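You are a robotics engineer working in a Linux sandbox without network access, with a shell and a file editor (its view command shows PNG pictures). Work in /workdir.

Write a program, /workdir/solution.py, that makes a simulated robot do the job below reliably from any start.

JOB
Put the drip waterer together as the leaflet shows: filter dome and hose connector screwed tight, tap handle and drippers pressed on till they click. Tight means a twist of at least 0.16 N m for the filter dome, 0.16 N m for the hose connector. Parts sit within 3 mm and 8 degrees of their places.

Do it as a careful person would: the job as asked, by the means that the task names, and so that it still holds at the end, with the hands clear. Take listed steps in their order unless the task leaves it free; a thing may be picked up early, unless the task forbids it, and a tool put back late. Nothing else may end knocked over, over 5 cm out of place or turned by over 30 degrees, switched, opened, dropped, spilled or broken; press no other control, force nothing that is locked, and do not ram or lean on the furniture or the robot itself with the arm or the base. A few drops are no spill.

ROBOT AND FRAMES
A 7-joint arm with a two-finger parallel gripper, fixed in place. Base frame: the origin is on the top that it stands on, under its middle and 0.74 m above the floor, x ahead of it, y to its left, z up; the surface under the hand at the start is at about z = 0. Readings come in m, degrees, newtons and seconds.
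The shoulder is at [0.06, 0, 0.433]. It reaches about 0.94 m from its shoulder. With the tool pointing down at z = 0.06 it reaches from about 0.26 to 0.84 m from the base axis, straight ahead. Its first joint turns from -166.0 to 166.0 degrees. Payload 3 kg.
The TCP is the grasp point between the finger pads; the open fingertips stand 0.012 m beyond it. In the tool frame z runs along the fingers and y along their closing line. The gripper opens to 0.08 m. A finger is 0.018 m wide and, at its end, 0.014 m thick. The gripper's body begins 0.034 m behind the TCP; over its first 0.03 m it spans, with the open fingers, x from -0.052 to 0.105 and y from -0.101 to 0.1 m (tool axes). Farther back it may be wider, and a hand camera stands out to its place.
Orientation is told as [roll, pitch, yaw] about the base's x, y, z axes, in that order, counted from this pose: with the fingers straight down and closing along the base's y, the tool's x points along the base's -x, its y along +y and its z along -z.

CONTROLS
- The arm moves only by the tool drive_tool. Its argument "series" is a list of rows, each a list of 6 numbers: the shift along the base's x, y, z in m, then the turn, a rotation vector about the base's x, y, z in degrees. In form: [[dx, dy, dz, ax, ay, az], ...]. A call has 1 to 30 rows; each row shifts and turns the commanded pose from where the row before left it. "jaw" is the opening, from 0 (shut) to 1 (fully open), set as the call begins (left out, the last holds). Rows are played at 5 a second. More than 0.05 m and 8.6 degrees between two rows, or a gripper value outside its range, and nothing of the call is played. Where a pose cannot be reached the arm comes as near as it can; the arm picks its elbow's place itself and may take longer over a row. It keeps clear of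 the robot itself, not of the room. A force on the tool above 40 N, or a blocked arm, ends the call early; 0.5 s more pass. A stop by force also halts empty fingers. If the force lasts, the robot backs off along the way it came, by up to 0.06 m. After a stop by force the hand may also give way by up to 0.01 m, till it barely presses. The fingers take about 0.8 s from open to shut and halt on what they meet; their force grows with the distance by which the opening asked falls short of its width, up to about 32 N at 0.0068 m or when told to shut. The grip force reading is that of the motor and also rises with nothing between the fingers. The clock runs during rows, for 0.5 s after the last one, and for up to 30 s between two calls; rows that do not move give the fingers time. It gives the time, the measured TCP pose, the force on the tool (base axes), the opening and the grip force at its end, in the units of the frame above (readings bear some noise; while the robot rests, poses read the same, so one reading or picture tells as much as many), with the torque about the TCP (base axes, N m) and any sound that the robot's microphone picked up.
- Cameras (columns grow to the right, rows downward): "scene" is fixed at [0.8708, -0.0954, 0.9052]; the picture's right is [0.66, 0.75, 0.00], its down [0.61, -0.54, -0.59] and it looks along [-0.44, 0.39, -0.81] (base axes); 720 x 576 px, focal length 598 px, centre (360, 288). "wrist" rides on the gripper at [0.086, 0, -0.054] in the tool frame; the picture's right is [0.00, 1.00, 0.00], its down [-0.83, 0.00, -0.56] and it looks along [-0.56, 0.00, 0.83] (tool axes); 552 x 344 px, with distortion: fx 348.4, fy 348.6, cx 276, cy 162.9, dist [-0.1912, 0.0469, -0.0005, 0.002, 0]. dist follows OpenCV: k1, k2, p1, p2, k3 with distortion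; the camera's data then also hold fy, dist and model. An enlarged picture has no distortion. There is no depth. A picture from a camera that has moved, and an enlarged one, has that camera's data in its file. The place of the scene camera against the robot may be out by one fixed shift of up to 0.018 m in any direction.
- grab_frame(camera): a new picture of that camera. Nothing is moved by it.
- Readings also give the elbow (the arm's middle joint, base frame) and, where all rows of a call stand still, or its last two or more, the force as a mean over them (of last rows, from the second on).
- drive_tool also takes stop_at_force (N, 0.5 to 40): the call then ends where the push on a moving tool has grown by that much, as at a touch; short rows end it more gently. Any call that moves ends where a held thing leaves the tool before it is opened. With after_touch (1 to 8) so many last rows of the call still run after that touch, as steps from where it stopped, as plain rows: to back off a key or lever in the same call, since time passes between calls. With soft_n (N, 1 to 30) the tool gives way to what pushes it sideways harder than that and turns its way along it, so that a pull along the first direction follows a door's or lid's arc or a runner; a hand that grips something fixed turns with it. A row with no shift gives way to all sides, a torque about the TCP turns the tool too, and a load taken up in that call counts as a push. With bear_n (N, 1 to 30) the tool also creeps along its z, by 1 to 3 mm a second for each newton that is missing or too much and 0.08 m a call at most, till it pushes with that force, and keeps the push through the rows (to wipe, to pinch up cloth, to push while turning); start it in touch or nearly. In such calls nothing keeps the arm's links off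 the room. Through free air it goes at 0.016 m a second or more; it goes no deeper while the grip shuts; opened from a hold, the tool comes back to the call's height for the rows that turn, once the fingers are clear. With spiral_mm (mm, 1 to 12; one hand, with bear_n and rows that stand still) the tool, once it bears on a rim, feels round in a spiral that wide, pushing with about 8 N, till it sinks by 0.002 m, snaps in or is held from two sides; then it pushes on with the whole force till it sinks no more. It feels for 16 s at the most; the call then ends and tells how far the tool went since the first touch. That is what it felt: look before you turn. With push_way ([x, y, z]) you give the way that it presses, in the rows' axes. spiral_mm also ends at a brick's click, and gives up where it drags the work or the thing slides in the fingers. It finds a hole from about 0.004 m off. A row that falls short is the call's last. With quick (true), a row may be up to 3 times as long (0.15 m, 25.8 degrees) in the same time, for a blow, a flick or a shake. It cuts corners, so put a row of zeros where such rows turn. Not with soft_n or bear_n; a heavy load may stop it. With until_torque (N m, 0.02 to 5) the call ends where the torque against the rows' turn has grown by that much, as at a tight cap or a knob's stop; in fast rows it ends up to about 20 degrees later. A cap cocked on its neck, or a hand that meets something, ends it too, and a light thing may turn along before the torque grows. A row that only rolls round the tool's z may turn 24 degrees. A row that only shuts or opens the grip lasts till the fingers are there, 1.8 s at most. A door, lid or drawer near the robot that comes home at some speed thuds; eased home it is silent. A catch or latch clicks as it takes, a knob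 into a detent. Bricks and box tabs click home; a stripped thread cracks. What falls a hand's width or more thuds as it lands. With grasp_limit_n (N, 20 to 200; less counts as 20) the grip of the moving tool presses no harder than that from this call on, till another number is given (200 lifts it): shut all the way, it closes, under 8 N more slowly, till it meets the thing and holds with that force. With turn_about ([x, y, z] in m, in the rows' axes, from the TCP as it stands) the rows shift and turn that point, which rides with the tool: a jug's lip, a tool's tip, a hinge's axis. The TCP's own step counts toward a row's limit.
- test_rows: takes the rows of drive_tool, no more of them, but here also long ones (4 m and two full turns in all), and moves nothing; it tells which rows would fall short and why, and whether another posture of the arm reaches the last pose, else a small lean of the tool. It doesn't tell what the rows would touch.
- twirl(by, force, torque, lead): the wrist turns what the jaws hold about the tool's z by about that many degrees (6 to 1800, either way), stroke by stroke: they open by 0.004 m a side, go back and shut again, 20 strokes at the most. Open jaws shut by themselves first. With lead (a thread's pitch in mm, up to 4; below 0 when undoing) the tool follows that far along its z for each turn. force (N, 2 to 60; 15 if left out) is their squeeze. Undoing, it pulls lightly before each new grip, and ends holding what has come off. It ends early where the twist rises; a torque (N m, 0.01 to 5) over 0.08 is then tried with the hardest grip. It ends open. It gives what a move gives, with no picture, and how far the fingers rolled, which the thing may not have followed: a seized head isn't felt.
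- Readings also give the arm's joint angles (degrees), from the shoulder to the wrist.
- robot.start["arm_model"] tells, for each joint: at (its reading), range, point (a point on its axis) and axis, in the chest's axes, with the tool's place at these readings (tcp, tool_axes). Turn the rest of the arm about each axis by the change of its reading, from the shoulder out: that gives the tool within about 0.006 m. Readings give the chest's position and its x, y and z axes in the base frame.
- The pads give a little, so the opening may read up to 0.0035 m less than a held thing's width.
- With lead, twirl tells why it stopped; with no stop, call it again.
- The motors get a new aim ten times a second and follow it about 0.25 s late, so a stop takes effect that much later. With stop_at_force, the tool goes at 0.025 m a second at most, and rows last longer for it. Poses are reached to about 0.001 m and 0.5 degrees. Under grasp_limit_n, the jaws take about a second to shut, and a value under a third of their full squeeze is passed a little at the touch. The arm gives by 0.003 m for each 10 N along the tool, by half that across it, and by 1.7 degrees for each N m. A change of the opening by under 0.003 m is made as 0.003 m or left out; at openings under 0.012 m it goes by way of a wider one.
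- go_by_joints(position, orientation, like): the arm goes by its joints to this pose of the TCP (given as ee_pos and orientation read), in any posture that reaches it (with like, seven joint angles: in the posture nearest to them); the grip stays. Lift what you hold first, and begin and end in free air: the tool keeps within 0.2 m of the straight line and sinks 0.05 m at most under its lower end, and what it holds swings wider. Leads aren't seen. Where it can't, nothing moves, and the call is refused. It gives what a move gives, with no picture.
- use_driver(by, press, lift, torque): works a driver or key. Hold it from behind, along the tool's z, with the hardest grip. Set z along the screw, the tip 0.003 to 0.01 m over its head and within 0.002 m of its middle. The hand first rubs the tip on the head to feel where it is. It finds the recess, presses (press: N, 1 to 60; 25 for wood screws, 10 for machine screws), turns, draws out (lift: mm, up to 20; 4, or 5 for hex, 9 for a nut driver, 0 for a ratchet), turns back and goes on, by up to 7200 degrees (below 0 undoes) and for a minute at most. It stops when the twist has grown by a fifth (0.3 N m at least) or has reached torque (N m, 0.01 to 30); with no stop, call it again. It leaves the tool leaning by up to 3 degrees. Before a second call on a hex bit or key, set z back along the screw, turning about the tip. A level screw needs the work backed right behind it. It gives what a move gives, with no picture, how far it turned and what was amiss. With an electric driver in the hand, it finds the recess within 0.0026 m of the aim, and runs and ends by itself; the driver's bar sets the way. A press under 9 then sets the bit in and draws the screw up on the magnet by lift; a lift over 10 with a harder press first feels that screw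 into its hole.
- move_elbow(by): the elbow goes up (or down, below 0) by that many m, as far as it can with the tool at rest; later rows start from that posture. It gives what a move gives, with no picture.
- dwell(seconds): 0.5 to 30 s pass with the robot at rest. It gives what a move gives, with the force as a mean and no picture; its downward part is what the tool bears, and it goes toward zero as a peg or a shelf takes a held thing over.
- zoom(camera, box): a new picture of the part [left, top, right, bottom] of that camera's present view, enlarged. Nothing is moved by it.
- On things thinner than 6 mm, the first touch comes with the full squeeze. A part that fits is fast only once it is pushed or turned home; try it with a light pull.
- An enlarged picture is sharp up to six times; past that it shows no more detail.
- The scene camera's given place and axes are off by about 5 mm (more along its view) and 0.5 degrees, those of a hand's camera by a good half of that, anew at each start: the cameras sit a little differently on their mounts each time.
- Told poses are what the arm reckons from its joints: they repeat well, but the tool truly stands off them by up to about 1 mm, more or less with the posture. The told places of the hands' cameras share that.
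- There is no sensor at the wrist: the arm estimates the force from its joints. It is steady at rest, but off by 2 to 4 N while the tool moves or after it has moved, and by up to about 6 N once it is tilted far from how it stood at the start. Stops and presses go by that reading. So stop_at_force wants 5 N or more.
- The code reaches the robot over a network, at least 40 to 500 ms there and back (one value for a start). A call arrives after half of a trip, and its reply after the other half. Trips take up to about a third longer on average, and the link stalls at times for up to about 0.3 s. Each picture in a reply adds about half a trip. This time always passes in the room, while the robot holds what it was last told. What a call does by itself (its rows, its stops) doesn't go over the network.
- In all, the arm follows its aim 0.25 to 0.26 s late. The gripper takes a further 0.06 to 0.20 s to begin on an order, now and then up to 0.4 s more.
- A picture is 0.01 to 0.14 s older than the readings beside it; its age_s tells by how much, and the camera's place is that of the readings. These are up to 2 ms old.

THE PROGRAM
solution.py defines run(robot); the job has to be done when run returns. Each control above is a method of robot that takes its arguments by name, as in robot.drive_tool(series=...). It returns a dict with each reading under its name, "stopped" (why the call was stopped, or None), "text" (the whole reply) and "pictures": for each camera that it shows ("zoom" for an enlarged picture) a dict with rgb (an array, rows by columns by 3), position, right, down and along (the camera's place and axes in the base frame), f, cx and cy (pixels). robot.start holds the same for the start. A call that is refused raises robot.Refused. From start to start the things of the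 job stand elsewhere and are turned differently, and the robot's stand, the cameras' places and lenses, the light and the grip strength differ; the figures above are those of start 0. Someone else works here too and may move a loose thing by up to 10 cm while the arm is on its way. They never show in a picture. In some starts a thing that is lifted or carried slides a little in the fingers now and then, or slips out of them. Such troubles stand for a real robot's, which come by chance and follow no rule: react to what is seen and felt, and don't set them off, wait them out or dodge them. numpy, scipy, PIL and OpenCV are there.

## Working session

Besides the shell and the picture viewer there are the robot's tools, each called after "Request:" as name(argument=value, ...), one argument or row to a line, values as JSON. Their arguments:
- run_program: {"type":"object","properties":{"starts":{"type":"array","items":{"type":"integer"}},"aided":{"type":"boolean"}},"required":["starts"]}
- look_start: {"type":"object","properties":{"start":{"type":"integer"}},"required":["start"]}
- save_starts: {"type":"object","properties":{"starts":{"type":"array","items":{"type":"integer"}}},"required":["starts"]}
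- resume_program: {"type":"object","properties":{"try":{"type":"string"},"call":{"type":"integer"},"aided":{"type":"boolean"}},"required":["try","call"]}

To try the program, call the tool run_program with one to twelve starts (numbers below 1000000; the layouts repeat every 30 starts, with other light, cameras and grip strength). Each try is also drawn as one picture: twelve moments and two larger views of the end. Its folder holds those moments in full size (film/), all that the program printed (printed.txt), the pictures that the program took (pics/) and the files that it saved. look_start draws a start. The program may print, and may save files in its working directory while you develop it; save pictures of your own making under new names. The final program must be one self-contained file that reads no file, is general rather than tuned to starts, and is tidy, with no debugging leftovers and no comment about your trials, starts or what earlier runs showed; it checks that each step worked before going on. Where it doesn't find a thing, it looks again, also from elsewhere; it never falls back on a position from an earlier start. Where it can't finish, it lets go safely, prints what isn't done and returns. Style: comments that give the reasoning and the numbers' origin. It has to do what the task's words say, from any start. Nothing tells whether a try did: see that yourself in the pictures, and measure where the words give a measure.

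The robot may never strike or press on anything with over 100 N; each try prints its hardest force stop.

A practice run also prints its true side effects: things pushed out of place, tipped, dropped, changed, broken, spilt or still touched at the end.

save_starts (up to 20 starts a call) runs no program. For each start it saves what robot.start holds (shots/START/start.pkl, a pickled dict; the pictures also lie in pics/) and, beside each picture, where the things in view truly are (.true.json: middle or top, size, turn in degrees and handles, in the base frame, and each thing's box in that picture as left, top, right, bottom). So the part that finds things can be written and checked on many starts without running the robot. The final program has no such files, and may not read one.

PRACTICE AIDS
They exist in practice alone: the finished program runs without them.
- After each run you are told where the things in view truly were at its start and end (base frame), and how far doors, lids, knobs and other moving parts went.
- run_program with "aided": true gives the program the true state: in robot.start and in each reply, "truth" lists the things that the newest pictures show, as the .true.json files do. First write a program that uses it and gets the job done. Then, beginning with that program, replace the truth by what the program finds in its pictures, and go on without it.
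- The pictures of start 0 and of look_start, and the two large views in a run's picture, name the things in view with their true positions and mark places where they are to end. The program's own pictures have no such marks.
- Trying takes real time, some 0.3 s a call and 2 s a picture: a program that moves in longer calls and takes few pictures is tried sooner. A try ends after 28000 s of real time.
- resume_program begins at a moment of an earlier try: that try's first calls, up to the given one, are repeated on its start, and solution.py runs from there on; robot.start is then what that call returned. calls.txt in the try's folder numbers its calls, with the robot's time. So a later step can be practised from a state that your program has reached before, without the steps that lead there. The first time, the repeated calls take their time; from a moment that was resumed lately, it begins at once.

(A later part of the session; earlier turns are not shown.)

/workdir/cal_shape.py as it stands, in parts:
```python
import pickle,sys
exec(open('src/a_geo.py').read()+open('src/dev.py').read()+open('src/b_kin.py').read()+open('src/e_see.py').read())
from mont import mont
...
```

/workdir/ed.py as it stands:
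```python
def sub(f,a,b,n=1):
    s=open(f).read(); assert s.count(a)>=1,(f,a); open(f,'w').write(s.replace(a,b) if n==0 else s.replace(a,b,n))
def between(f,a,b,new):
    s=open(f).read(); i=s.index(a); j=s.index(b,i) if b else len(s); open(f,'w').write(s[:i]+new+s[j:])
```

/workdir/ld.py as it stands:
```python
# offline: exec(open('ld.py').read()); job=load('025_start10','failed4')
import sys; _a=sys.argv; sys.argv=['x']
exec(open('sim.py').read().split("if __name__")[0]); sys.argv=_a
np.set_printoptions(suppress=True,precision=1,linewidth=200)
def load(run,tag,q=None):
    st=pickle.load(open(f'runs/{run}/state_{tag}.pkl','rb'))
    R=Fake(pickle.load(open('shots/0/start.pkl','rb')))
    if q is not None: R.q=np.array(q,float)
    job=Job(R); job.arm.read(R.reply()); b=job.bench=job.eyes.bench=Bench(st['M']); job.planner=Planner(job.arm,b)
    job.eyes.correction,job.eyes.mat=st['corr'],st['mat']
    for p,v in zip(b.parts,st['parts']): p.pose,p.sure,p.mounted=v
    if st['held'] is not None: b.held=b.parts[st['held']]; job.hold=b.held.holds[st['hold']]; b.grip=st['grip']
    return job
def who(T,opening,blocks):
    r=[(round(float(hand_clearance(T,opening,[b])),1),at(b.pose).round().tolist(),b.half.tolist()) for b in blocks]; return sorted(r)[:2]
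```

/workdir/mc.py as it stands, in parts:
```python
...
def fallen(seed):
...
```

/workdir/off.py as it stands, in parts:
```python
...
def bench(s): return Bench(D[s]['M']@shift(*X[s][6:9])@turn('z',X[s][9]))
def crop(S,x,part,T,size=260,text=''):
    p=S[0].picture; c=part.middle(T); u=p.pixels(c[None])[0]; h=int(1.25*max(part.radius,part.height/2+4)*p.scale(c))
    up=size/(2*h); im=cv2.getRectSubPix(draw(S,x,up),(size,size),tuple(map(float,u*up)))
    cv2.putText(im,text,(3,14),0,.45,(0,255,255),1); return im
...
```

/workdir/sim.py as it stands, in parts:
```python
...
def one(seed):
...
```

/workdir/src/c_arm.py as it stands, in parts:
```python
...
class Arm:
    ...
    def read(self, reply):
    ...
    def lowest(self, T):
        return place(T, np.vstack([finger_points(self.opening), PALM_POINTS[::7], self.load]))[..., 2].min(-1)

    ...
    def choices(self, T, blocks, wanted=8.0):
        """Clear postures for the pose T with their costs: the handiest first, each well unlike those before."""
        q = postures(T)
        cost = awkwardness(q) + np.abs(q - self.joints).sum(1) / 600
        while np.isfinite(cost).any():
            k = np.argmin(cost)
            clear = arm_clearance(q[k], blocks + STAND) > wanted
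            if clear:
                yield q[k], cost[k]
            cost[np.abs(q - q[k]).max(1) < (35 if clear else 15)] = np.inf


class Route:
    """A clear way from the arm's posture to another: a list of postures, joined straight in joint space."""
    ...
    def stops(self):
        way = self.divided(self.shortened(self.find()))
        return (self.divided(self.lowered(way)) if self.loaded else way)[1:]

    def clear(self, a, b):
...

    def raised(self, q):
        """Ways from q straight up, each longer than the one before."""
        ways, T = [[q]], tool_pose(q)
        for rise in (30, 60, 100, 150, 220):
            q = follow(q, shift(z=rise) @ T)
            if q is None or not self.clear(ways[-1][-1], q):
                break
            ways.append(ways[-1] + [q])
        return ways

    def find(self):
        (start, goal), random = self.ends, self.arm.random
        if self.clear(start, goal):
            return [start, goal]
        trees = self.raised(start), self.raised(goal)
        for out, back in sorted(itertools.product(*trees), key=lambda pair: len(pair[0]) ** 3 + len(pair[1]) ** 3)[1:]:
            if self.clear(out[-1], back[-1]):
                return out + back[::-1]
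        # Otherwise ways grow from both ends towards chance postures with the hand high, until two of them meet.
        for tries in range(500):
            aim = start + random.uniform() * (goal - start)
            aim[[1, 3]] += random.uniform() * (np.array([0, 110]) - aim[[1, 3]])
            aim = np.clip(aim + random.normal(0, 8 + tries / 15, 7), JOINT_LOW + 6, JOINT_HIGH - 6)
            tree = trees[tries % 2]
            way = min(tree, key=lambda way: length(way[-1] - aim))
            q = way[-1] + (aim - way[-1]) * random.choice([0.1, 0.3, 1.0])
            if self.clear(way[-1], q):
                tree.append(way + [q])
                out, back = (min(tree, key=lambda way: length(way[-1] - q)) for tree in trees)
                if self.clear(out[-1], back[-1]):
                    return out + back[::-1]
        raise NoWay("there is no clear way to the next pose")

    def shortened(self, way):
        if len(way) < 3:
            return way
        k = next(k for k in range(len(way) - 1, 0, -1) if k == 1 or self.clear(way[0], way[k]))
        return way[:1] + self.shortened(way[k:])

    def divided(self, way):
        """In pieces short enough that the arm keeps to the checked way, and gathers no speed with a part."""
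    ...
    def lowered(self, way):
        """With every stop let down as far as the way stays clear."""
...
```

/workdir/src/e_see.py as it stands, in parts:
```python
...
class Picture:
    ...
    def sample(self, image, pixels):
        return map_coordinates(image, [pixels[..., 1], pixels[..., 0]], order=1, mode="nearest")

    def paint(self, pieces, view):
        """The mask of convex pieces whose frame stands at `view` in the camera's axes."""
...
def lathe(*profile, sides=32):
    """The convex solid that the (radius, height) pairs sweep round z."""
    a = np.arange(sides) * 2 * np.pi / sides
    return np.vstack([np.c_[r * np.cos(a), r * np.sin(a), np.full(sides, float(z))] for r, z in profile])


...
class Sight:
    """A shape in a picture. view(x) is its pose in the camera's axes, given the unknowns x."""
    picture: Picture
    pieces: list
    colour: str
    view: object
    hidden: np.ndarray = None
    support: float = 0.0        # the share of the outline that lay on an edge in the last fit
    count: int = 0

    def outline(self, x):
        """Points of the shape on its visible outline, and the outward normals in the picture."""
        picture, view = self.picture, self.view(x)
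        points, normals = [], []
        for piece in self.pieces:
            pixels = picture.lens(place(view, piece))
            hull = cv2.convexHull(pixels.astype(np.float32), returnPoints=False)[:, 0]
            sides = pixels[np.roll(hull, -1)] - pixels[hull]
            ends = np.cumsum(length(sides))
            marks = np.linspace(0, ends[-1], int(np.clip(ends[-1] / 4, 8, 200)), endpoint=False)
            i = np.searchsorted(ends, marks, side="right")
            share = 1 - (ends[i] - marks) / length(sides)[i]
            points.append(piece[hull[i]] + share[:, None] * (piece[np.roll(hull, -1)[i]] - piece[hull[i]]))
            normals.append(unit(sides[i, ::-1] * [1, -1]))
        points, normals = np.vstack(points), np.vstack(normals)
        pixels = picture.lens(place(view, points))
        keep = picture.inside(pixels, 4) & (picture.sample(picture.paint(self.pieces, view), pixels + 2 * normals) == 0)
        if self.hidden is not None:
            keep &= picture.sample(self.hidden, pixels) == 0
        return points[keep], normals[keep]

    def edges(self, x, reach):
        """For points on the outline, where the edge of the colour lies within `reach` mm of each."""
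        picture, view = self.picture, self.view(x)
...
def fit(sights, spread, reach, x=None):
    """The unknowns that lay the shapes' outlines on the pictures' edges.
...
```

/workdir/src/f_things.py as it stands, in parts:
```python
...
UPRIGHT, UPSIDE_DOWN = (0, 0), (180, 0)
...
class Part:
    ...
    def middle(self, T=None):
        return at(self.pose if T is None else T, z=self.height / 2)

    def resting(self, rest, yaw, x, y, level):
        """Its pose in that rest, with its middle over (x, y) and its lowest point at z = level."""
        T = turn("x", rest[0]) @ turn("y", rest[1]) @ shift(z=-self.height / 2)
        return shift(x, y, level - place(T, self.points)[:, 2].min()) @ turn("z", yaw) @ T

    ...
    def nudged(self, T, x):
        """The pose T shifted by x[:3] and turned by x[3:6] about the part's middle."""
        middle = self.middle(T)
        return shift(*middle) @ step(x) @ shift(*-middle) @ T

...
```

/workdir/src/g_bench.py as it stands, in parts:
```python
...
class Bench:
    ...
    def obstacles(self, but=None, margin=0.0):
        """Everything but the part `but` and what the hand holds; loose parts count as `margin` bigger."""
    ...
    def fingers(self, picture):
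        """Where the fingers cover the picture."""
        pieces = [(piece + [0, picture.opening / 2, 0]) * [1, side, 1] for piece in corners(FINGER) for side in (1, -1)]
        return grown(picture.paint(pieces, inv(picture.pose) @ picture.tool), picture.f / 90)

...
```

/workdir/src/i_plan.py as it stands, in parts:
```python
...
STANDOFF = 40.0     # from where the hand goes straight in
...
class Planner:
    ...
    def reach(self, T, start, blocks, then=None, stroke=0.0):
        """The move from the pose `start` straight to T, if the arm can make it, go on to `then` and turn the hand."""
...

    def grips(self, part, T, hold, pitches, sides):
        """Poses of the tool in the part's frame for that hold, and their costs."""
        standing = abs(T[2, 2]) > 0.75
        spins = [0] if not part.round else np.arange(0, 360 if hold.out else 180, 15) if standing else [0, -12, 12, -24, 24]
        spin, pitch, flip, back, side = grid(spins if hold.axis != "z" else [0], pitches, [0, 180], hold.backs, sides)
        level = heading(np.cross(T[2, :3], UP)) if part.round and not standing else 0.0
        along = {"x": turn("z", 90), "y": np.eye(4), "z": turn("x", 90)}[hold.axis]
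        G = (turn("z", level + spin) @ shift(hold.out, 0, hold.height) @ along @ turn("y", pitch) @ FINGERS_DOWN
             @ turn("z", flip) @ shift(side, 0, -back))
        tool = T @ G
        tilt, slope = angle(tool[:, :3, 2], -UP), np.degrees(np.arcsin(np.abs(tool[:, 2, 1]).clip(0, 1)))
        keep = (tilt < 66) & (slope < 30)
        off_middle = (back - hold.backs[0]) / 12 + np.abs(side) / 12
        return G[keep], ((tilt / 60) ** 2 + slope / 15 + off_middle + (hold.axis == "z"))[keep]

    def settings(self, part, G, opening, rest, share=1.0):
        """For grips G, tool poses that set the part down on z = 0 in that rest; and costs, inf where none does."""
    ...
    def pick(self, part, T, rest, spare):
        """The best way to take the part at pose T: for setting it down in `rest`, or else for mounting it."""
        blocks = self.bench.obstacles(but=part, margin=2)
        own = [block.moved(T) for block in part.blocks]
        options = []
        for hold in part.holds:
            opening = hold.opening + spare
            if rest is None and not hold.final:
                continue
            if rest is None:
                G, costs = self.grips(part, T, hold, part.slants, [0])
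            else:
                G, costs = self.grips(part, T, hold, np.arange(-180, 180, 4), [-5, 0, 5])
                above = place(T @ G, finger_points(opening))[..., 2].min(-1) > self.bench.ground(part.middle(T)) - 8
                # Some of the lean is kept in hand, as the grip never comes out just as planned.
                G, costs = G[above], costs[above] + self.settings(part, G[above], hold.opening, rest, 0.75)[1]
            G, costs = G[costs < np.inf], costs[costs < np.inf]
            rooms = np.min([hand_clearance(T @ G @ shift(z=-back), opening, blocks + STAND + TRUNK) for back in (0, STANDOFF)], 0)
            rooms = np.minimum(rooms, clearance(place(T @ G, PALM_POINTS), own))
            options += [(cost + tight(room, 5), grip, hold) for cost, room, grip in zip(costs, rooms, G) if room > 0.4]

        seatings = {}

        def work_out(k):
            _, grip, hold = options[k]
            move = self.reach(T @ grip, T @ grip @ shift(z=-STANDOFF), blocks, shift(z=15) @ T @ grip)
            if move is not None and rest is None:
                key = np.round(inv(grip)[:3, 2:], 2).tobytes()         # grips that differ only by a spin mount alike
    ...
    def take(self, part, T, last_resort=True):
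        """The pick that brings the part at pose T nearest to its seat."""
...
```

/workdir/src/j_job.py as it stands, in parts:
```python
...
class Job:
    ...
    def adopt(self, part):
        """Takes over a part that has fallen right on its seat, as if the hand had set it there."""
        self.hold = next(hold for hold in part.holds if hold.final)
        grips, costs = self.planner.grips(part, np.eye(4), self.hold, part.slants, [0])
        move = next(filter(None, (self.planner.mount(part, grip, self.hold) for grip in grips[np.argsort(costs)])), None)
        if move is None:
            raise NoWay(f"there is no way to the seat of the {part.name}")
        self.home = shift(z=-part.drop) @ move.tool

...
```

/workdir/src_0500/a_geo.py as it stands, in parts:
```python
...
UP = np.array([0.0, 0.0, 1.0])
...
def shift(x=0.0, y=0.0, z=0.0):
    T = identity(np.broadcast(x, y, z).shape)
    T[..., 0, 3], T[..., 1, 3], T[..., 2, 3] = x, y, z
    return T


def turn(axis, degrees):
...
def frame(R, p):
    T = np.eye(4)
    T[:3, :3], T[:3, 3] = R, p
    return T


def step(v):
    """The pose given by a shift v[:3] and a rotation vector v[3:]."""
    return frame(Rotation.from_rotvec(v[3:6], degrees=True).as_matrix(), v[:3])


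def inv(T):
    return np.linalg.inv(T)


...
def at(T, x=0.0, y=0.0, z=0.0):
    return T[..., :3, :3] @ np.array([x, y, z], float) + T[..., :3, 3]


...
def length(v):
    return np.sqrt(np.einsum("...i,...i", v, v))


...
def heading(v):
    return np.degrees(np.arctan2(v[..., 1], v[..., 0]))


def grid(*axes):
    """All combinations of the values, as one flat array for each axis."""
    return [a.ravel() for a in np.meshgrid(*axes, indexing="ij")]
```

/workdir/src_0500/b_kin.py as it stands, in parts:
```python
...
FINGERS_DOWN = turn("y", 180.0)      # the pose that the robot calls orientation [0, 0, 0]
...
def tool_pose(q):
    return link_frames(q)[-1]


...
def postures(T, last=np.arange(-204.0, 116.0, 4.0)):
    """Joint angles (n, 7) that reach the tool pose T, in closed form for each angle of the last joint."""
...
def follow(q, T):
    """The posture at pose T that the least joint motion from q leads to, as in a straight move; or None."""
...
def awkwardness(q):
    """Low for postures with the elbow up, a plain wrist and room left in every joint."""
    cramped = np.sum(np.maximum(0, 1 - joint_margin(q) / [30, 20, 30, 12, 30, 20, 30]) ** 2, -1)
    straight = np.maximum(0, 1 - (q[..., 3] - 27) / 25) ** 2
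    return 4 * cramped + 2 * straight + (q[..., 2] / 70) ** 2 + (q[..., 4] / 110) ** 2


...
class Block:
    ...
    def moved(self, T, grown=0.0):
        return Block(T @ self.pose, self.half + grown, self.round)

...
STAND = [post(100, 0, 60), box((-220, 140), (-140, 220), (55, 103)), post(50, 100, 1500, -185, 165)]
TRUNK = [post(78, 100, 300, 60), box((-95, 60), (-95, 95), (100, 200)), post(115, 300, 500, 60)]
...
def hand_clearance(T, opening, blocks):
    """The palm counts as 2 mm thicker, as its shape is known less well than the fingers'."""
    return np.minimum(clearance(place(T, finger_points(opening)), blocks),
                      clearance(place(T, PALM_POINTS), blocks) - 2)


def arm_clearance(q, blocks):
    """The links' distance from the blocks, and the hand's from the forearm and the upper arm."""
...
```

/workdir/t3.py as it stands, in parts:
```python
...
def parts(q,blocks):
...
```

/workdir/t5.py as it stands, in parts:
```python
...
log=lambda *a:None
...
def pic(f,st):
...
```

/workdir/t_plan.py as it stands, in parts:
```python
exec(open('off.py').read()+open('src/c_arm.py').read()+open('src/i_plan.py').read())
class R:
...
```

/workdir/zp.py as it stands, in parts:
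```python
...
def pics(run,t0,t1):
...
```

```bash
cd /workdir && cat > t8.py <<'E'
exec(open('mc.py').read().split("if __name__")[0])
def why(job,p):
    P=job.planner; T=p.pose; blocks=job.bench.obstacles(but=p,margin=2)
    for hold in p.holds:
        G,c=P.grips(p,T,hold,np.arange(-180,180,4),[-5,0,5])
        if not len(G): continue
        s=P.settings(p,G,hold.opening,p.rests[1],.75)[1]
        rooms=np.min([hand_clearance(T@G@shift(z=-b),hold.opening,blocks+STAND+TRUNK) for b in (0,STANDOFF)],0)
        ok=np.flatnonzero(rooms>.4); k=np.argmax(rooms)
        print(hold.axis,len(G),'settable',np.isfinite(s).sum(),'room',len(ok),'both',np.isfinite(s[ok]).sum(),'reach',sum(P.reach(T@G[i],T@G[i]@shift(z=-STANDOFF),blocks,shift(z=15)@T@G[i]) is not None for i in ok[::max(1,len(ok)//20)]),'best',rooms[k].round(1),who(T@G[k],hold.opening,blocks+STAND+TRUNK)[0])
for seed in (22,99,102,188):
    job,p,_=fallen(seed); print(seed,p.name,[(q.name,at(inv(job.bench.manifold),*q.middle()).round()) for q in job.bench.parts if q is not p and not q.mounted and length(q.middle()-p.middle())<90]); why(job,p)
E
OMP_NUM_THREADS=1 python t8.py
```

```text
22 red dripper []
x 2934 settable 2610 room 0 both 0 reach 0 best -4.3 (-4.3, [440.0, 310.0, 25.0], [166.0, 17.0, 25.0])
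z 594 settable 396 room 0 both 0 reach 0 best -4.0 (-4.0, [440.0, 310.0, 9.0], [180.0, 45.0, 9.0])
99 white dripper []
x 2934 settable 2610 room 162 both 162 reach 0 best 4.7 (4.7, [440.0, 315.0, -21.0], [400.0, 165.0, 29.0])
z 594 settable 396 room 127 both 126 reach 0 best 4.0 (4.0, [440.0, 315.0, -21.0], [400.0, 165.0, 29.0])
102 tap handle []
x 792 settable 581 room 0 both 0 reach 0 best -6.0 (-6.0, [310.0, -140.0, 9.0], [180.0, 45.0, 9.0])
z 792 settable 636 room 0 both 0 reach 0 best 0.4 (0.4, [315.0, -140.0, -21.0], [400.0, 165.0, 29.0])
188 tap handle []
x 792 settable 581 room 0 both 0 reach 0 best -6.3 (-6.3, [332.0, -106.0, 9.0], [180.0, 45.0, 9.0])
z 792 settable 636 room 0 both 0 reach 0 best 0.4 (0.4, [336.0, -110.0, -21.0], [400.0, 165.0, 29.0])
```

```bash
cd /workdir && python - <<'E'
from ed import *
f='src/i_plan.py'
between(f,"        aims = [(None, 0)] * int(standing)",None,'''        aims = [(None, 0, 0)] * int(standing) + [(UPRIGHT, 0, 0)] * int(last_resort or not standing)
        if last_resort:
            # Else it is first set down where it is easier to take. Where the hand has no choice of direction,
            # the closing fingers swing the part into line; in a corner they come with only 3 mm to spare.
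            skews = [0] if standing and part.round else [0, 12, -12, 24, -24, 36, -36]
            aims += [(part.rests[:2][-1], skew, abs(skew) / 3 - less) for less in (0, 8) for skew in skews]
        for rest, skew, spare in aims:
            moves = [self.pick(part, part.nudged(pose, np.r_[np.zeros(5), skew]), rest, spare)
                     for pose in poses[:1 if standing else 2]]
            if any(moves):
                return min(filter(None, moves), key=lambda move: move.cost)
        return None
''')
E
sed -n '/def pick/,/seatings = /p' src/i_plan.py | head -5; python - <<'E'
import sys; sys.argv=['x']
exec(open('/workdir/ld.py').read().replace("open('sim.py')","open('/workdir/sim.py')")) if False else None
E
cat > t9.py <<'E'
exec(open('t8.py').read().split("for seed in")[0])
job=load('026_start41','done7'); p=job.bench.parts[7]
p.pose=p.resting(p.rests[1],129.06+90,504.91,136.59,0); print(p.middle(),heading(p.pose[:3,2]),at(inv(job.bench.manifold),*p.middle()))
m=job.planner.take(p,p.pose); print(m and (m.hold.axis,m.opening,m.cost,m.tool))
E
OMP_NUM_THREADS=1 python t9.py; OMP_NUM_THREADS=1 python mc.py 22,99,102,107,113,188
```

```text
    def pick(self, part, T, rest, spare):
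        """The best way to take the part at pose T: for setting it down in `rest`, or else for mounting it."""
        blocks = self.bench.obstacles(but=part, margin=2)
        own = [block.moved(T) for block in part.blocks]
        options = []
[504.9 136.6   9.7] 129.06 [223.5 195.7   9.7]
None
99 white dripper hit=False at [366. 157.  18.] hd 131 r880 base [806. 467.] 8s
107 filter cartridge hit=True at [-400. -134.   20.] hd -30 r177 base [ 40. 176.] 22s
113 hose connector hit=False at [-168. -127.   21.] hd 165 r126 base [183.  28.] 17s
3 of 6 hits 3
```

```bash
cd /workdir && cat > t9.py <<'E'
exec(open('t8.py').read().split("for seed in")[0])
job=load('026_start41','done7'); p=job.bench.parts[7]
p.pose=p.resting(p.rests[1],129.06+90,504.91,136.59,0); P=job.planner; blocks=job.bench.obstacles(but=p,margin=2); M=job.bench.manifold
for hold in p.holds:
  for skew in range(-48,49,12):
    T=p.nudged(p.pose,np.r_[np.zeros(5),skew]); o=hold.opening+abs(skew)/3-8
    G,c=P.grips(p,T,hold,np.arange(-180,180,4),[-8,-5,0,5,8])
    rooms=np.min([hand_clearance(T@G@shift(z=-b),o,blocks+STAND+TRUNK) for b in (0,STANDOFF)],0); k=np.argmax(rooms)
    s=P.settings(p,G,hold.opening,p.rests[1],.75)[1]; ok=np.flatnonzero(rooms>.4)
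    print(hold.axis,skew,len(ok),np.isfinite(s[ok]).sum(),sum(P.reach(T@G[i],T@G[i]@shift(z=-STANDOFF),blocks,shift(z=15)@T@G[i]) is not None for i in ok[::max(1,len(ok)//20)]),rooms[k].round(1),(inv(M)@T@G[k])[:3,2],who(T@G[k],o,blocks)[0][2])
E
OMP_NUM_THREADS=1 python t9.py
```

```text
x -48 0 0 0 -0.3 [-0.8 -0.  -0.6] [2000.0, 2000.0, 100.0]
x -36 0 0 0 0.2 [-0.8 -0.2 -0.6] [2000.0, 2000.0, 100.0]
x -24 0 0 0 -1.7 [-0.7 -0.3 -0.6] [2000.0, 2000.0, 100.0]
x -12 0 0 0 -5.4 [-0.7 -0.4 -0.6] [210.0, 40.0, 160.0]
x 0 0 0 0 -17.5 [-0.6 -0.5 -0.6] [210.0, 40.0, 160.0]
x 12 0 0 0 -15.2 [ 0.   0.6 -0.8] [400.0, 165.0, 29.0]
x 24 0 0 0 -11.7 [-0.2  0.5 -0.9] [400.0, 165.0, 29.0]
x 36 0 0 0 -14.7 [-0.3  0.4 -0.9] [210.0, 40.0, 160.0]
x 48 0 0 0 -10.0 [-0.4 -0.2 -0.9] [210.0, 40.0, 160.0]
z -48 0 0 0 -16.4 [-0.  0. -1.] [210.0, 40.0, 160.0]
z -36 0 0 0 -9.4 [-0.  -0.1 -1. ] [210.0, 40.0, 160.0]
z -24 0 0 0 -6.0 [-0.1  0.2 -1. ] [210.0, 40.0, 160.0]
z -12 0 0 0 -3.7 [-0.2  0.4 -0.9] [210.0, 40.0, 160.0]
z 0 0 0 0 -3.0 [-0.4  0.5 -0.8] [210.0, 40.0, 160.0]
z 12 0 0 0 -0.4 [-0.6  0.5 -0.7] [400.0, 165.0, 29.0]
z 24 0 0 0 -0.5 [-0.7  0.3 -0.7] [400.0, 165.0, 29.0]
z 36 0 0 0 -0.5 [-0.7  0.2 -0.7] [400.0, 165.0, 29.0]
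z 48 0 0 0 -0.4 [-0.8  0.  -0.6] [400.0, 165.0, 29.0]
```

```bash
cd /workdir && python - <<'E'
from ed import *
f='src/i_plan.py'
sub(f,"def grips(self, part, T, hold, pitches, sides):","def grips(self, part, T, hold, pitches, sides=(0,), cramped=False):")
sub(f,'''        spin, pitch, flip, back, side = grid(spins if hold.axis != "z" else [0], pitches, [0, 180], hold.backs, sides)
''','''        backs = hold.backs + (hold.backs[-1] + 3,) * cramped
        spin, pitch, flip, back, side = grid(spins if hold.axis != "z" else [0], pitches, [0, 180], backs, sides)
''')
sub(f,"self.grips(part, T, hold, part.slants, [0])","self.grips(part, T, hold, part.slants)")
sub(f,"np.arange(-180, 180, 4), [-5, 0, 5])","np.arange(-180, 180, 4), [-5, 0, 5], cramped)")
between(f,"    def pick(self","        options = []",'''    def pick(self, part, T, rest, skew, cramped):
        """The best way to take the part at pose T: for setting it down in `rest`, or else for mounting it.

        The closing fingers may have to swing the part by `skew`. If `cramped`, they come with
        4 mm less to spare on each side, and may take it with their very tips.
        """
        T, spare = part.nudged(T, np.r_[np.zeros(5), skew]), abs(skew) / 3 - 8 * cramped
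        blocks = self.bench.obstacles(but=part, margin=2)
        own = [block.moved(T) for block in part.blocks]
''')
between(f,"        aims = [(None, 0, 0)] * int(standing)","            if any(moves)",'''        aims = [(None, 0, False)] * int(standing) + [(UPRIGHT, 0, False)] * int(last_resort or not standing)
        if last_resort:
            # Else it is first set down where it is easier to take. In a corner, or at the end of the
            # arm's reach, the hand has no choice of direction.
            skews = [0] if standing and part.round else [0, 12, -12, 24, -24, 36, -36]
            aims += [(part.rests[:2][-1], skew, cramped) for cramped in (False, True) for skew in skews]
        for aim in aims:
            moves = [self.pick(part, pose, *aim) for pose in poses[:1 if standing else 2]]
''')
sub('src/j_job.py',"self.hold, part.slants, [0])","self.hold, part.slants)")

f='src/c_arm.py'
sub(f,'''        if self.clear(start, goal):
            return [start, goal]
        trees =''','''        for way in itertools.chain([[start, goal]], (self.arched(rise) for rise in (0, 25, 60, 110))):
            if way and all(self.clear(a, b) for a, b in zip(way, way[1:])):
                return way
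        trees =''')
sub(f,'''    def raised(self, q):''','''    def arched(self, rise):
        """The joints turn evenly, but the TCP is drawn to the straight line, arched up by `rise`; or None."""
        way = self.divided(list(self.ends))
        way = list(np.linspace(*self.ends, max(5, min(len(way), 9))))
        for k in range(1, len(way) - 1):
            share = k / (len(way) - 1)
            aim = self.places[0] + share * (self.places[1] - self.places[0]) + rise * np.sin(np.pi * share) ** 0.5 * UP
            way[k] = follow(way[k], frame(tool_pose(way[k])[:3, :3], aim))
            if way[k] is None:
                return None
        return way

    def raised(self, q):''')
sub(f,'''        way = self.divided(self.shortened(self.find()))
        return (self.divided(self.lowered(way)) if self.loaded else way)[1:]
''','''        way = self.find()
        return self.divided(self.lowered(self.divided(way)) if self.loaded else way)[1:]
''')
sub(f,'''        for way in itertools.chain([[start, goal]], (self.arched(rise) for rise in (0, 25, 60, 110))):
            if way and all(self.clear(a, b) for a, b in zip(way, way[1:])):
                return way
''','''        if self.clear(start, goal):
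            return [start, goal]
        for rise in (0, 25, 60, 110) * self.loaded:
            way = self.arched(rise)
            if way and all(self.clear(a, b) for a, b in zip(way, way[1:])):
                return way
''')
sub(f,"return out + back[::-1]","return self.shortened(out + back[::-1])",0)
sub(f,'''        way = self.divided(list(self.ends))
        way = list(np.linspace(*self.ends, max(5, min(len(way), 9))))
''','''        way = list(np.linspace(*self.ends, 7))
''')
E
cat > t9.py <<'E'
exec(open('t8.py').read().split("for seed in")[0])
job=load('026_start41','done7'); p=job.bench.parts[7]
p.pose=p.resting(p.rests[1],129.06+90,504.91,136.59,0)
m=job.planner.take(p,p.pose); print(m and (m.hold.axis,m.opening,m.cost,m.tool))
E
OMP_NUM_THREADS=1 python t9.py
cat > t10.py <<'E'
# statistics of loaded routes
exec(open('ld.py').read())
S=[]
st0=Route.stops
def stops(self):
    w=st0(self)
    if self.loaded:
        P=at(tool_pose(np.array([self.ends[0]]+w))); S.append((len(w),length(np.diff(P,axis=0)).sum(),length(P[-1]-P[0]),self.arm.lowest(tool_pose(np.array([self.ends[0]]+w))).max()-self.low.max()-4,np.abs(self.ends[1]-self.ends[0])[:6].max()))
    return w
Route.stops=stops
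def f(seed):
    S.clear(); one(seed); return list(S)
from multiprocessing import Pool
S=np.array(sum(Pool().map(f,range(int(sys.argv[1]),int(sys.argv[2]))),[]))
print('pieces, path, straight, extra height, joint change'); print(np.percentile(S,[50,75,90,97,100],axis=0)); print('detour',np.percentile(S[:,1]-S[:,2],[50,75,90,97,100]))
E
OMP_NUM_THREADS=1 python t10.py 0 12
```

```text
None
pieces, path, straight, extra height, joint change
[[   8.   215.6  186.7    9.4   40.7]
 [  11.2  291.7  257.5   23.2   65.4]
 [  13.   354.9  317.    52.5   88.4]
 [  15.   455.   354.9   67.3  137. ]
 [  39.  1271.9  401.5  149.5  174.8]]
detour [ 16.   40.5  97.3 143.3 899.9]
```

```bash
cd /workdir && python - <<'E'
from ed import *
f='src/c_arm.py'
sub(f,'''        cost = awkwardness(q) + np.abs(q - self.joints).sum(1) / 600
''','''        change = np.abs(q - self.joints)
        cost = awkwardness(q) + change.sum(1) / 600 + change[:, :6].sum(1) / 300 * (len(self.load) > 0)
''')
E
cat > t9.py <<'E'
exec(open('t8.py').read().split("for seed in")[0])
job=load('026_start41','done7'); p=job.bench.parts[7]
p.pose=p.resting(p.rests[1],129.06+90,504.91,136.59,0); P=job.planner; blocks=job.bench.obstacles(but=p,margin=2); M=job.bench.manifold
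for hold,skew in ((p.holds[0],-36),(p.holds[0],-24),(p.holds[1],12),(p.holds[1],24)):
    T=p.nudged(p.pose,np.r_[np.zeros(5),skew]); o=hold.opening+abs(skew)/3-8
    G,c=P.grips(p,T,hold,np.arange(-180,180,4),[-5,0,5],True)
    rooms=np.min([hand_clearance(T@G@shift(z=-b),o,blocks+STAND+TRUNK) for b in (0,STANDOFF)],0); k=np.argmax(rooms)
    s=P.settings(p,G,hold.opening,p.rests[1],.75)[1]; ok=np.flatnonzero(rooms>.4)
    print(hold.axis,skew,len(ok),np.isfinite(s[ok]).sum(),sum(P.reach(T@G[i],T@G[i]@shift(z=-STANDOFF),blocks,shift(z=15)@T@G[i]) is not None for i in ok),rooms[k].round(1),(inv(M)@T@G[k])[:3,2],(inv(M)@T@G[k])[:3,0],len(postures(T@G[k])))
    if len(ok):
        q=postures(T@G[k]); print(np.sort(arm_clearance(q,blocks+STAND))[-3:])
E
OMP_NUM_THREADS=1 python t9.py;OMP_NUM_THREADS=1 python t10.py 0 12
```

```text
x -36 0 0 0 0.0 [-0.7 -0.2 -0.7] [-0.7  0.1  0.7] 45
x -24 0 0 0 0.2 [-0.7 -0.3 -0.7] [-0.7 -0.   0.7] 36
z 12 0 0 0 -0.6 [-0.5  0.4 -0.7] [-0.6  0.5  0.7] 77
z 24 0 0 0 -0.6 [-0.6  0.3 -0.7] [-0.6  0.3  0.7] 151
pieces, path, straight, extra height, joint change
[[   7.5  213.4  184.6    8.2   37.8]
 [  11.   290.3  251.4   23.1   63.4]
 [  12.1  351.5  315.5   53.6   77.4]
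 [  15.   455.2  354.9   68.6  123. ]
 [  39.  1271.9  401.5  149.5  183.4]]
detour [ 16.   39.8  86.5 147.8 899.9]
```

```bash
cd /workdir && python - <<'E'
from ed import *
f='src/i_plan.py'
sub(f,"zip(costs, rooms, G) if room > 0.4]","zip(costs, rooms, G) if room > 0.4 - cramped]")
sub(f,"4 mm less to spare on each side, and may take it with their very tips.","4 mm less to spare on each side, may graze things, and may take it with their very tips.")
E
cat > t9.py <<'E'
exec(open('t8.py').read().split("for seed in")[0])
job=load('026_start41','done7'); p=job.bench.parts[7]
p.pose=p.resting(p.rests[1],129.06+90,504.91,136.59,0)
m=job.planner.take(p,p.pose); print(m and (m.hold.axis,m.opening,m.cost))
E
OMP_NUM_THREADS=1 python t9.py
cat zp.py | head -12; head -c 600 $(ls runs/026_start39/pics/*zoom.json | head -1); python - <<'E'
from PIL import Image
import glob
d='/workdir/runs/'
f=[glob.glob(d+'026_start39/dbg_013*.jpg')[0],glob.glob(d+'026_start39/dbg_007*.jpg')[0],glob.glob(d+'026_start39/dbg_026*.jpg')[0]]+[sorted(glob.glob(d+f'026_start{s}/dbg*held_filter_cart*.jpg'))[-1] for s in (40,41,30)]
im=Image.new('RGB',(6*260,2*344-100))
for k,x in enumerate(f): im.paste(Image.open(x).crop((211,50,341,344)).resize((260,588),Image.LANCZOS),(260*k,0))
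im.save('/workdir/v/a.png')
E
```

```text
('z', 43.0, np.float64(7.3085319027541775))
import sys,glob,cv2,numpy as np,json
# zp.py RUN t0 t1 [step] [cols] [RUN2 ...] -> montage of the zoom pictures taken between those clocks
def pics(run,t0,t1):
    F=sorted(glob.glob(f'runs/{run}/pics/*_zoom.png'),key=lambda f:int(f.split('/')[-1].split('_')[0]))
    T=[l.split()[1] for l in open(f'runs/{run}/calls.txt') if l.split()[3:4]==['zoom']][-len(F):]
    return [(f,t) for f,t in zip(F,T) if t0<=float(t)<=t1]
if __name__=='__main__':
    ims=[]
    for spec in sys.argv[1:]:
        a=spec.split(':'); P=pics(a[0],float(a[1]),float(a[2]))[::int(a[3]) if len(a)>3 else 1]
        for f,t in P:
            im=cv2.resize(cv2.imread(f),(400,250),interpolation=cv2.INTER_AREA); cv2.putText(im,a[0][-7:]+' '+t,(3,14),0,.45,(0,255,255),1); ims.append(im)
{"position": [0.2821, 0.1455, 0.3555], "right": [-0.8663, 0.4995, 0.0028], "down": [0.4573, 0.791, 0.4064], "along": [0.2008, 0.3534, -0.9137], "f": 289.1, "cx": 278.6, "cy": 162.9, "age_s": 0.052}
```

View /workdir/v/a.png

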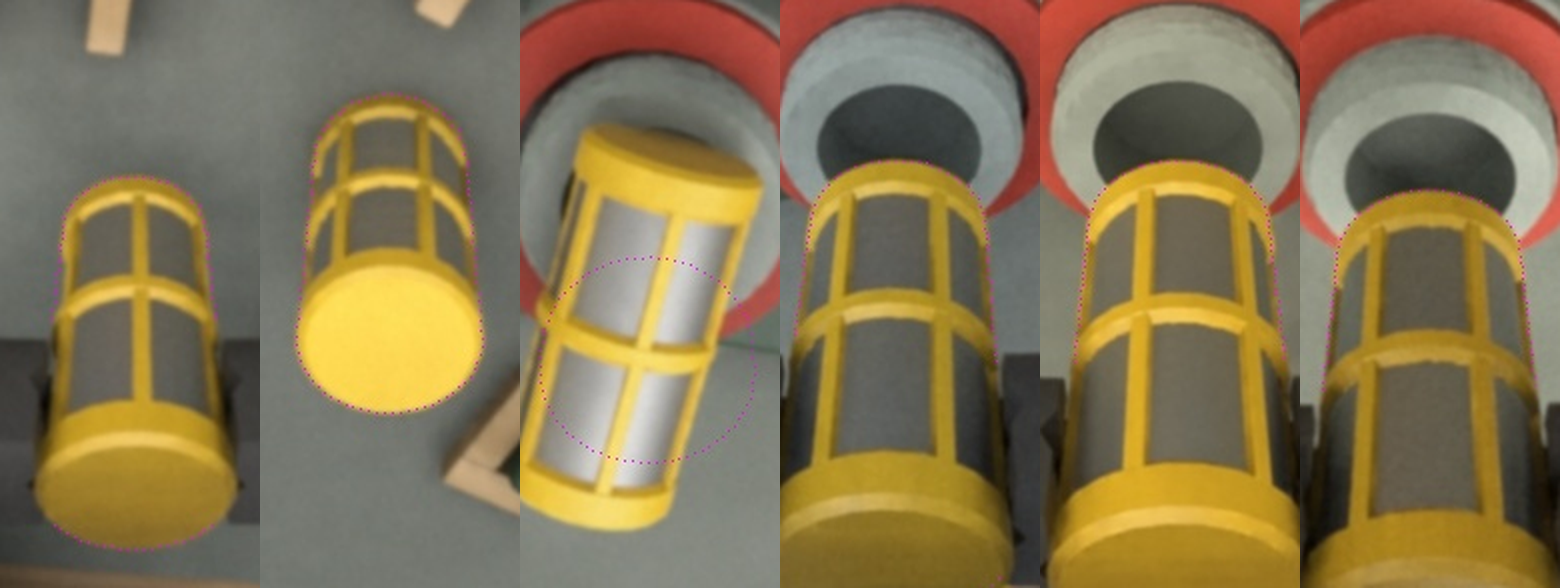

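```bash
cd /workdir && python - <<'E'
from ed import *
f='src/e_see.py'
sub(f,'''    hidden: np.ndarray = None
    support''','''    hidden: np.ndarray = None
    core: np.ndarray = None     # a piece round z of another colour, which hides what is behind it
    support''')
sub(f,'''            keep &= picture.sample(self.hidden, pixels) == 0
''','''            keep &= picture.sample(self.hidden, pixels) == 0
        if self.core is not None:
            behind = np.sum(points[:, :2] * (at(inv(view)) - points)[:, :2], -1) < 0
            keep &= ~behind | (picture.sample(picture.paint([self.core], view), pixels) == 0)
''')
E
cat > t11.py <<'E'
from t5 import *
from zp import pics
import re
def cases():
    for f in sorted(glob.glob('runs/02[1256]_start*/log.txt')):
        run=f.split('/')[1]; t=0; on=False
        try: st=pickle.load(open(f'runs/{run}/state_done1.pkl','rb'))
        except OSError: continue
        for l in open(f):
            if l.startswith('   .'): t=float(l.split()[1])
            if l.startswith('take filter cartridge x None'): on=True
            if on and l.startswith(('touch','TROUBLE')): yield run,None,l.strip(); break
            if on and l.startswith('in hand'):
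                P=pics(run,t-.05,t+1.2)
                if P: yield run,pic(P[0][0],st),st
G=shift(z=40)@turn('z',90)@FINGERS_DOWN
def model(d,r,m0,m1,ch): return [lathe((r-ch,0),(r,ch),(r,d)),lathe((r,m0),(r,m1)),lathe((r,48-d),(r,48-ch),(r-ch,48))]
core=lathe((11,5),(11,43))
def est(p,st,pieces,core,x0=None):
    p.tool=p.told@inv(st['mount']); p.opening=23.5; back=inv(p.pose)@p.tool; hid=Bench.fingers(None,p); best=(0,None)
    for slid in (0,4,8,12):
        s=Sight(p,pieces,'yellow',lambda x:back@step(x)@inv(G),hid,core)
        x,_=fit([s],[1.5,.6,6,.03,.1,.03],3.5,np.r_[0,0,slid,0,0,0.])
        if s.support>best[0]+.03: best=(s.support,x)
    s=Sight(p,pieces,'yellow',lambda x:back@step(x)@inv(G),hid,core); y,_=fit([s],[1.5,.6,6,1,3,1],1.5,best[1])
    return best[0],best[1],s.support,y
if __name__=='__main__':
    last=None
    for run,p,st in cases():
        if p is None: print(st); continue
        a=est(p,st,model(5,12,23,25,1),core); b=est(p,st,[lathe((11,0),(12,1),(12,47),(11,48))],None)
        print(run,'new %.2f'%a[0],a[1][:3].round(1),'free %.2f'%a[2],a[3][[0,2,4]].round(1),' old %.2f'%b[0],b[1][:3].round(1))
E
OMP_NUM_THREADS=1 python t11.py | tail -62
```

```text
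021_start3 new 0.90 [ 0.8 -0.7 -1.3] free 0.92 [-0.6 -0.1  0.9]  old 0.66 [-0.4 -0.7  0.2]
021_start3 new 0.93 [ 0.8 -0.6 -1.3] free 0.93 [ 0.2 -0.8  0.4]  old 0.82 [-1.  -0.7  0.9]
021_start3 new 0.91 [ 0.7 -0.6 -1.3] free 0.91 [ 0.3 -0.9  0.3]  old 0.84 [-1.2 -0.7  1.2]
touch 7.9
021_start4 new 0.88 [ 0.3 -0.7 -0.5] free 0.88 [-0.2 -0.1  0.4]  old 0.79 [-1.3 -0.8  1.4]
021_start4 new 0.92 [ 0.8 -0.7 -0.9] free 0.91 [-0.1 -0.2  0.7]  old 0.79 [-1.9 -0.8  2.5]
021_start4 new 0.93 [ 0.7 -0.6 -0.8] free 0.92 [-0.2 -0.1  0.7]  old 0.82 [-1.5 -0.8  2. ]
touch 9.6
021_start5 new 0.90 [ 1.4  1.1 -1.5] free 0.86 [ 1.3 -1.4 -0. ]  old 0.83 [ 1.3  1.1 -1.4]
021_start5 new 0.85 [ 1.3  1.1 -1.3] free 0.89 [ 0.8 -0.9  0.4]  old 0.72 [-1.1  1.   1.9]
touch 9.55
021_start6 new 0.94 [ 0.7  0.4 -0.8] free 0.94 [ 1.  -0.9 -0.7]  old 0.96 [ 0.5  0.4 -0.7]
021_start6 new 0.92 [ 0.1  0.5 -0.1] free 0.91 [ 0.3 -0.2 -0.2]  old 0.99 [-0.9  0.5  1.3]
021_start6 new 0.91 [ 0.2  0.5 -0.1] free 0.91 [ 0.5 -0.3 -0.2]  old 0.99 [-0.7  0.5  1.1]
touch 8.04
022_start4 new 0.93 [ 1.2 -0.5 -0.6] free 0.94 [ 0.9 -0.3  0.3]  old 0.72 [-0.8 -0.3  2. ]
022_start4 new 0.92 [ 1.5 -0.5 -0.8] free 0.93 [ 0.6 -0.   0.7]  old 0.80 [-6.1 -0.6  8.7]
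touch 10.46
022_start5 new 0.89 [ 1.1  0.6 -0.6] free 0.89 [ 1.1 -0.6 -0.1]  old 0.84 [ 1.   0.6 -0.6]
022_start5 new 0.89 [ 1.2  0.6 -0.7] free 0.90 [0.5 0.  0.5]  old 0.70 [-0.7  0.5  1.9]
touch 10.39
022_start6 new 0.94 [0.2 0.2 0.2] free 0.94 [ 0.4  0.1 -0.4]  old 0.98 [0.  0.2 0.2]
022_start6 new 0.90 [-0.1  0.2  0.6] free 0.92 [-0.2  0.6  0. ]  old 0.99 [-1.3  0.2  2. ]
touch 7.55
022_start7 new 0.95 [ 1.   0.1 -0.3] free 0.94 [ 1.1 -0.4 -0.1]  old 0.75 [ 1.   0.2 -0.3]
022_start7 new 0.93 [ 1.4  0.1 -0.5] free 0.94 [0.2 0.5 0.9]  old 0.66 [0.5 0.2 0.8]
touch 9.19
022_start8 new 0.95 [-0.6  0.8 -0.3] free 0.95 [-0.6 -0.2  0.1]  old 0.78 [-0.5  0.8 -0.3]
022_start8 new 0.94 [-0.4  0.8 -0.4] free 0.94 [-1.   0.1  0.5]  old 0.67 [-1.1  0.8  0.6]
touch 10.49
022_start9 new 0.93 [ 1.4 -0.   0.2] free 0.93 [1.3 0.3 0.3]  old 0.84 [ 1.5 -0.1  0.2]
022_start9 new 0.92 [ 1.9 -0.  -0.1] free 0.90 [0.2 1.3 1.2]  old 0.70 [-1.4 -0.2  4.2]
022_start9 new 0.90 [ 1.9 -0.  -0.2] free 0.89 [0.3 1.2 1.2]  old 0.78 [-1.2 -0.2  4. ]
touch 9.39
025_start11 new 0.94 [-0.5  0.8 -0.8] free 0.95 [-0.4 -0.8 -0.4]  old 0.97 [-0.7  0.8 -0.7]
TROUBLE drop
025_start31 new 0.92 [ 1.4  0.3 -0.5] free 0.92 [ 1.5 -0.6 -0.2]  old 0.71 [ 1.3  0.3 -0.5]
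TROUBLE drop
025_start39 new 0.91 [-1.1  0.1  0.1] free 0.92 [-0.8 -0.  -0.6]  old 0.89 [-1.3 -0.   0.2]
TROUBLE the arm was stopped on its way: the held thing left the tool; the commanded pose is now the measured one
026_start30 new 0.91 [-0.3 -0.4  0.3] free 0.93 [-0.4  0.4  0.1]  old 0.67 [-1.  -0.5  1.1]
TROUBLE the arm was stopped on its way: the held thing left the tool; the commanded pose is now the measured one
026_start33 new 0.92 [ 0.5 -0.2  1. ] free 0.92 [ 1.   0.5 -0.5]  old 0.71 [ 0.6 -0.2  0.6]
026_start33 new 0.94 [ 0.5 -0.2  1. ] free 0.94 [ 0.7  0.8 -0.2]  old 0.68 [ 0.2 -0.2  1.3]
touch 6.9
026_start34 new 0.72 [-0.3  0.5  0. ] free 0.69 [ 0.2 -0.4 -0.6]  old 0.70 [-0.2  0.4 -0.3]
026_start34 new 0.83 [-0.1  0.4 -0.1] free 0.83 [ 0.1 -0.2 -0.1]  old 0.82 [-1.7  0.5  2.1]
026_start34 new 0.91 [-0.1  0.4 -0.1] free 0.91 [-0.1 -0.1 -0. ]  old 0.93 [-1.6  0.4  2. ]
touch 9.22
026_start39 new 0.96 [ 0.  -0.3  0.5] free 0.96 [ 0.1  0.5 -0.2]  old 0.87 [-0.1 -0.4  0.5]
026_start39 new 0.90 [ 0.  -0.3  0.6] free 0.89 [-0.7  1.3  0.5]  old 0.57 [-3.  -0.6  4.6]
026_start39 new 0.94 [-0.1 -0.3  0.7] free 0.89 [-1.1  1.6  0.7]  old 0.74 [-3.3 -0.6  5. ]
026_start39 new 0.95 [-0.2 -0.3  0.7] free 0.91 [-1.   1.5  0.6]  old 0.79 [-3.2 -0.6  4.9]
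touch 10.52
026_start40 new 0.93 [-0.5  0.3 -0.6] free 0.94 [-0.5 -0.6  0. ]  old 0.97 [-0.5  0.3 -0.6]
026_start40 new 0.92 [-0.3  0.3 -0.8] free 0.92 [-0.7 -0.5  0.2]  old 0.96 [-1.9  0.3  1.3]
026_start40 new 0.91 [-0.4  0.4 -0.7] free 0.90 [-0.7 -0.5  0.2]  old 1.00 [-1.8  0.3  1.1]
touch 9.8
026_start41 new 0.92 [ 1.3  0.6 -0.1] free 0.93 [ 1.3 -0.1 -0.1]  old 0.92 [ 1.2  0.8 -0. ]
026_start41 new 0.89 [ 1.7  0.6 -0.2] free 0.90 [1.1 0.2 0.4]  old 0.94 [-0.6  0.5  2.7]
026_start41 new 0.89 [ 1.6  0.5 -0.2] free 0.90 [1.  0.3 0.4]  old 0.96 [-0.5  0.5  2.5]
touch 10.45
```

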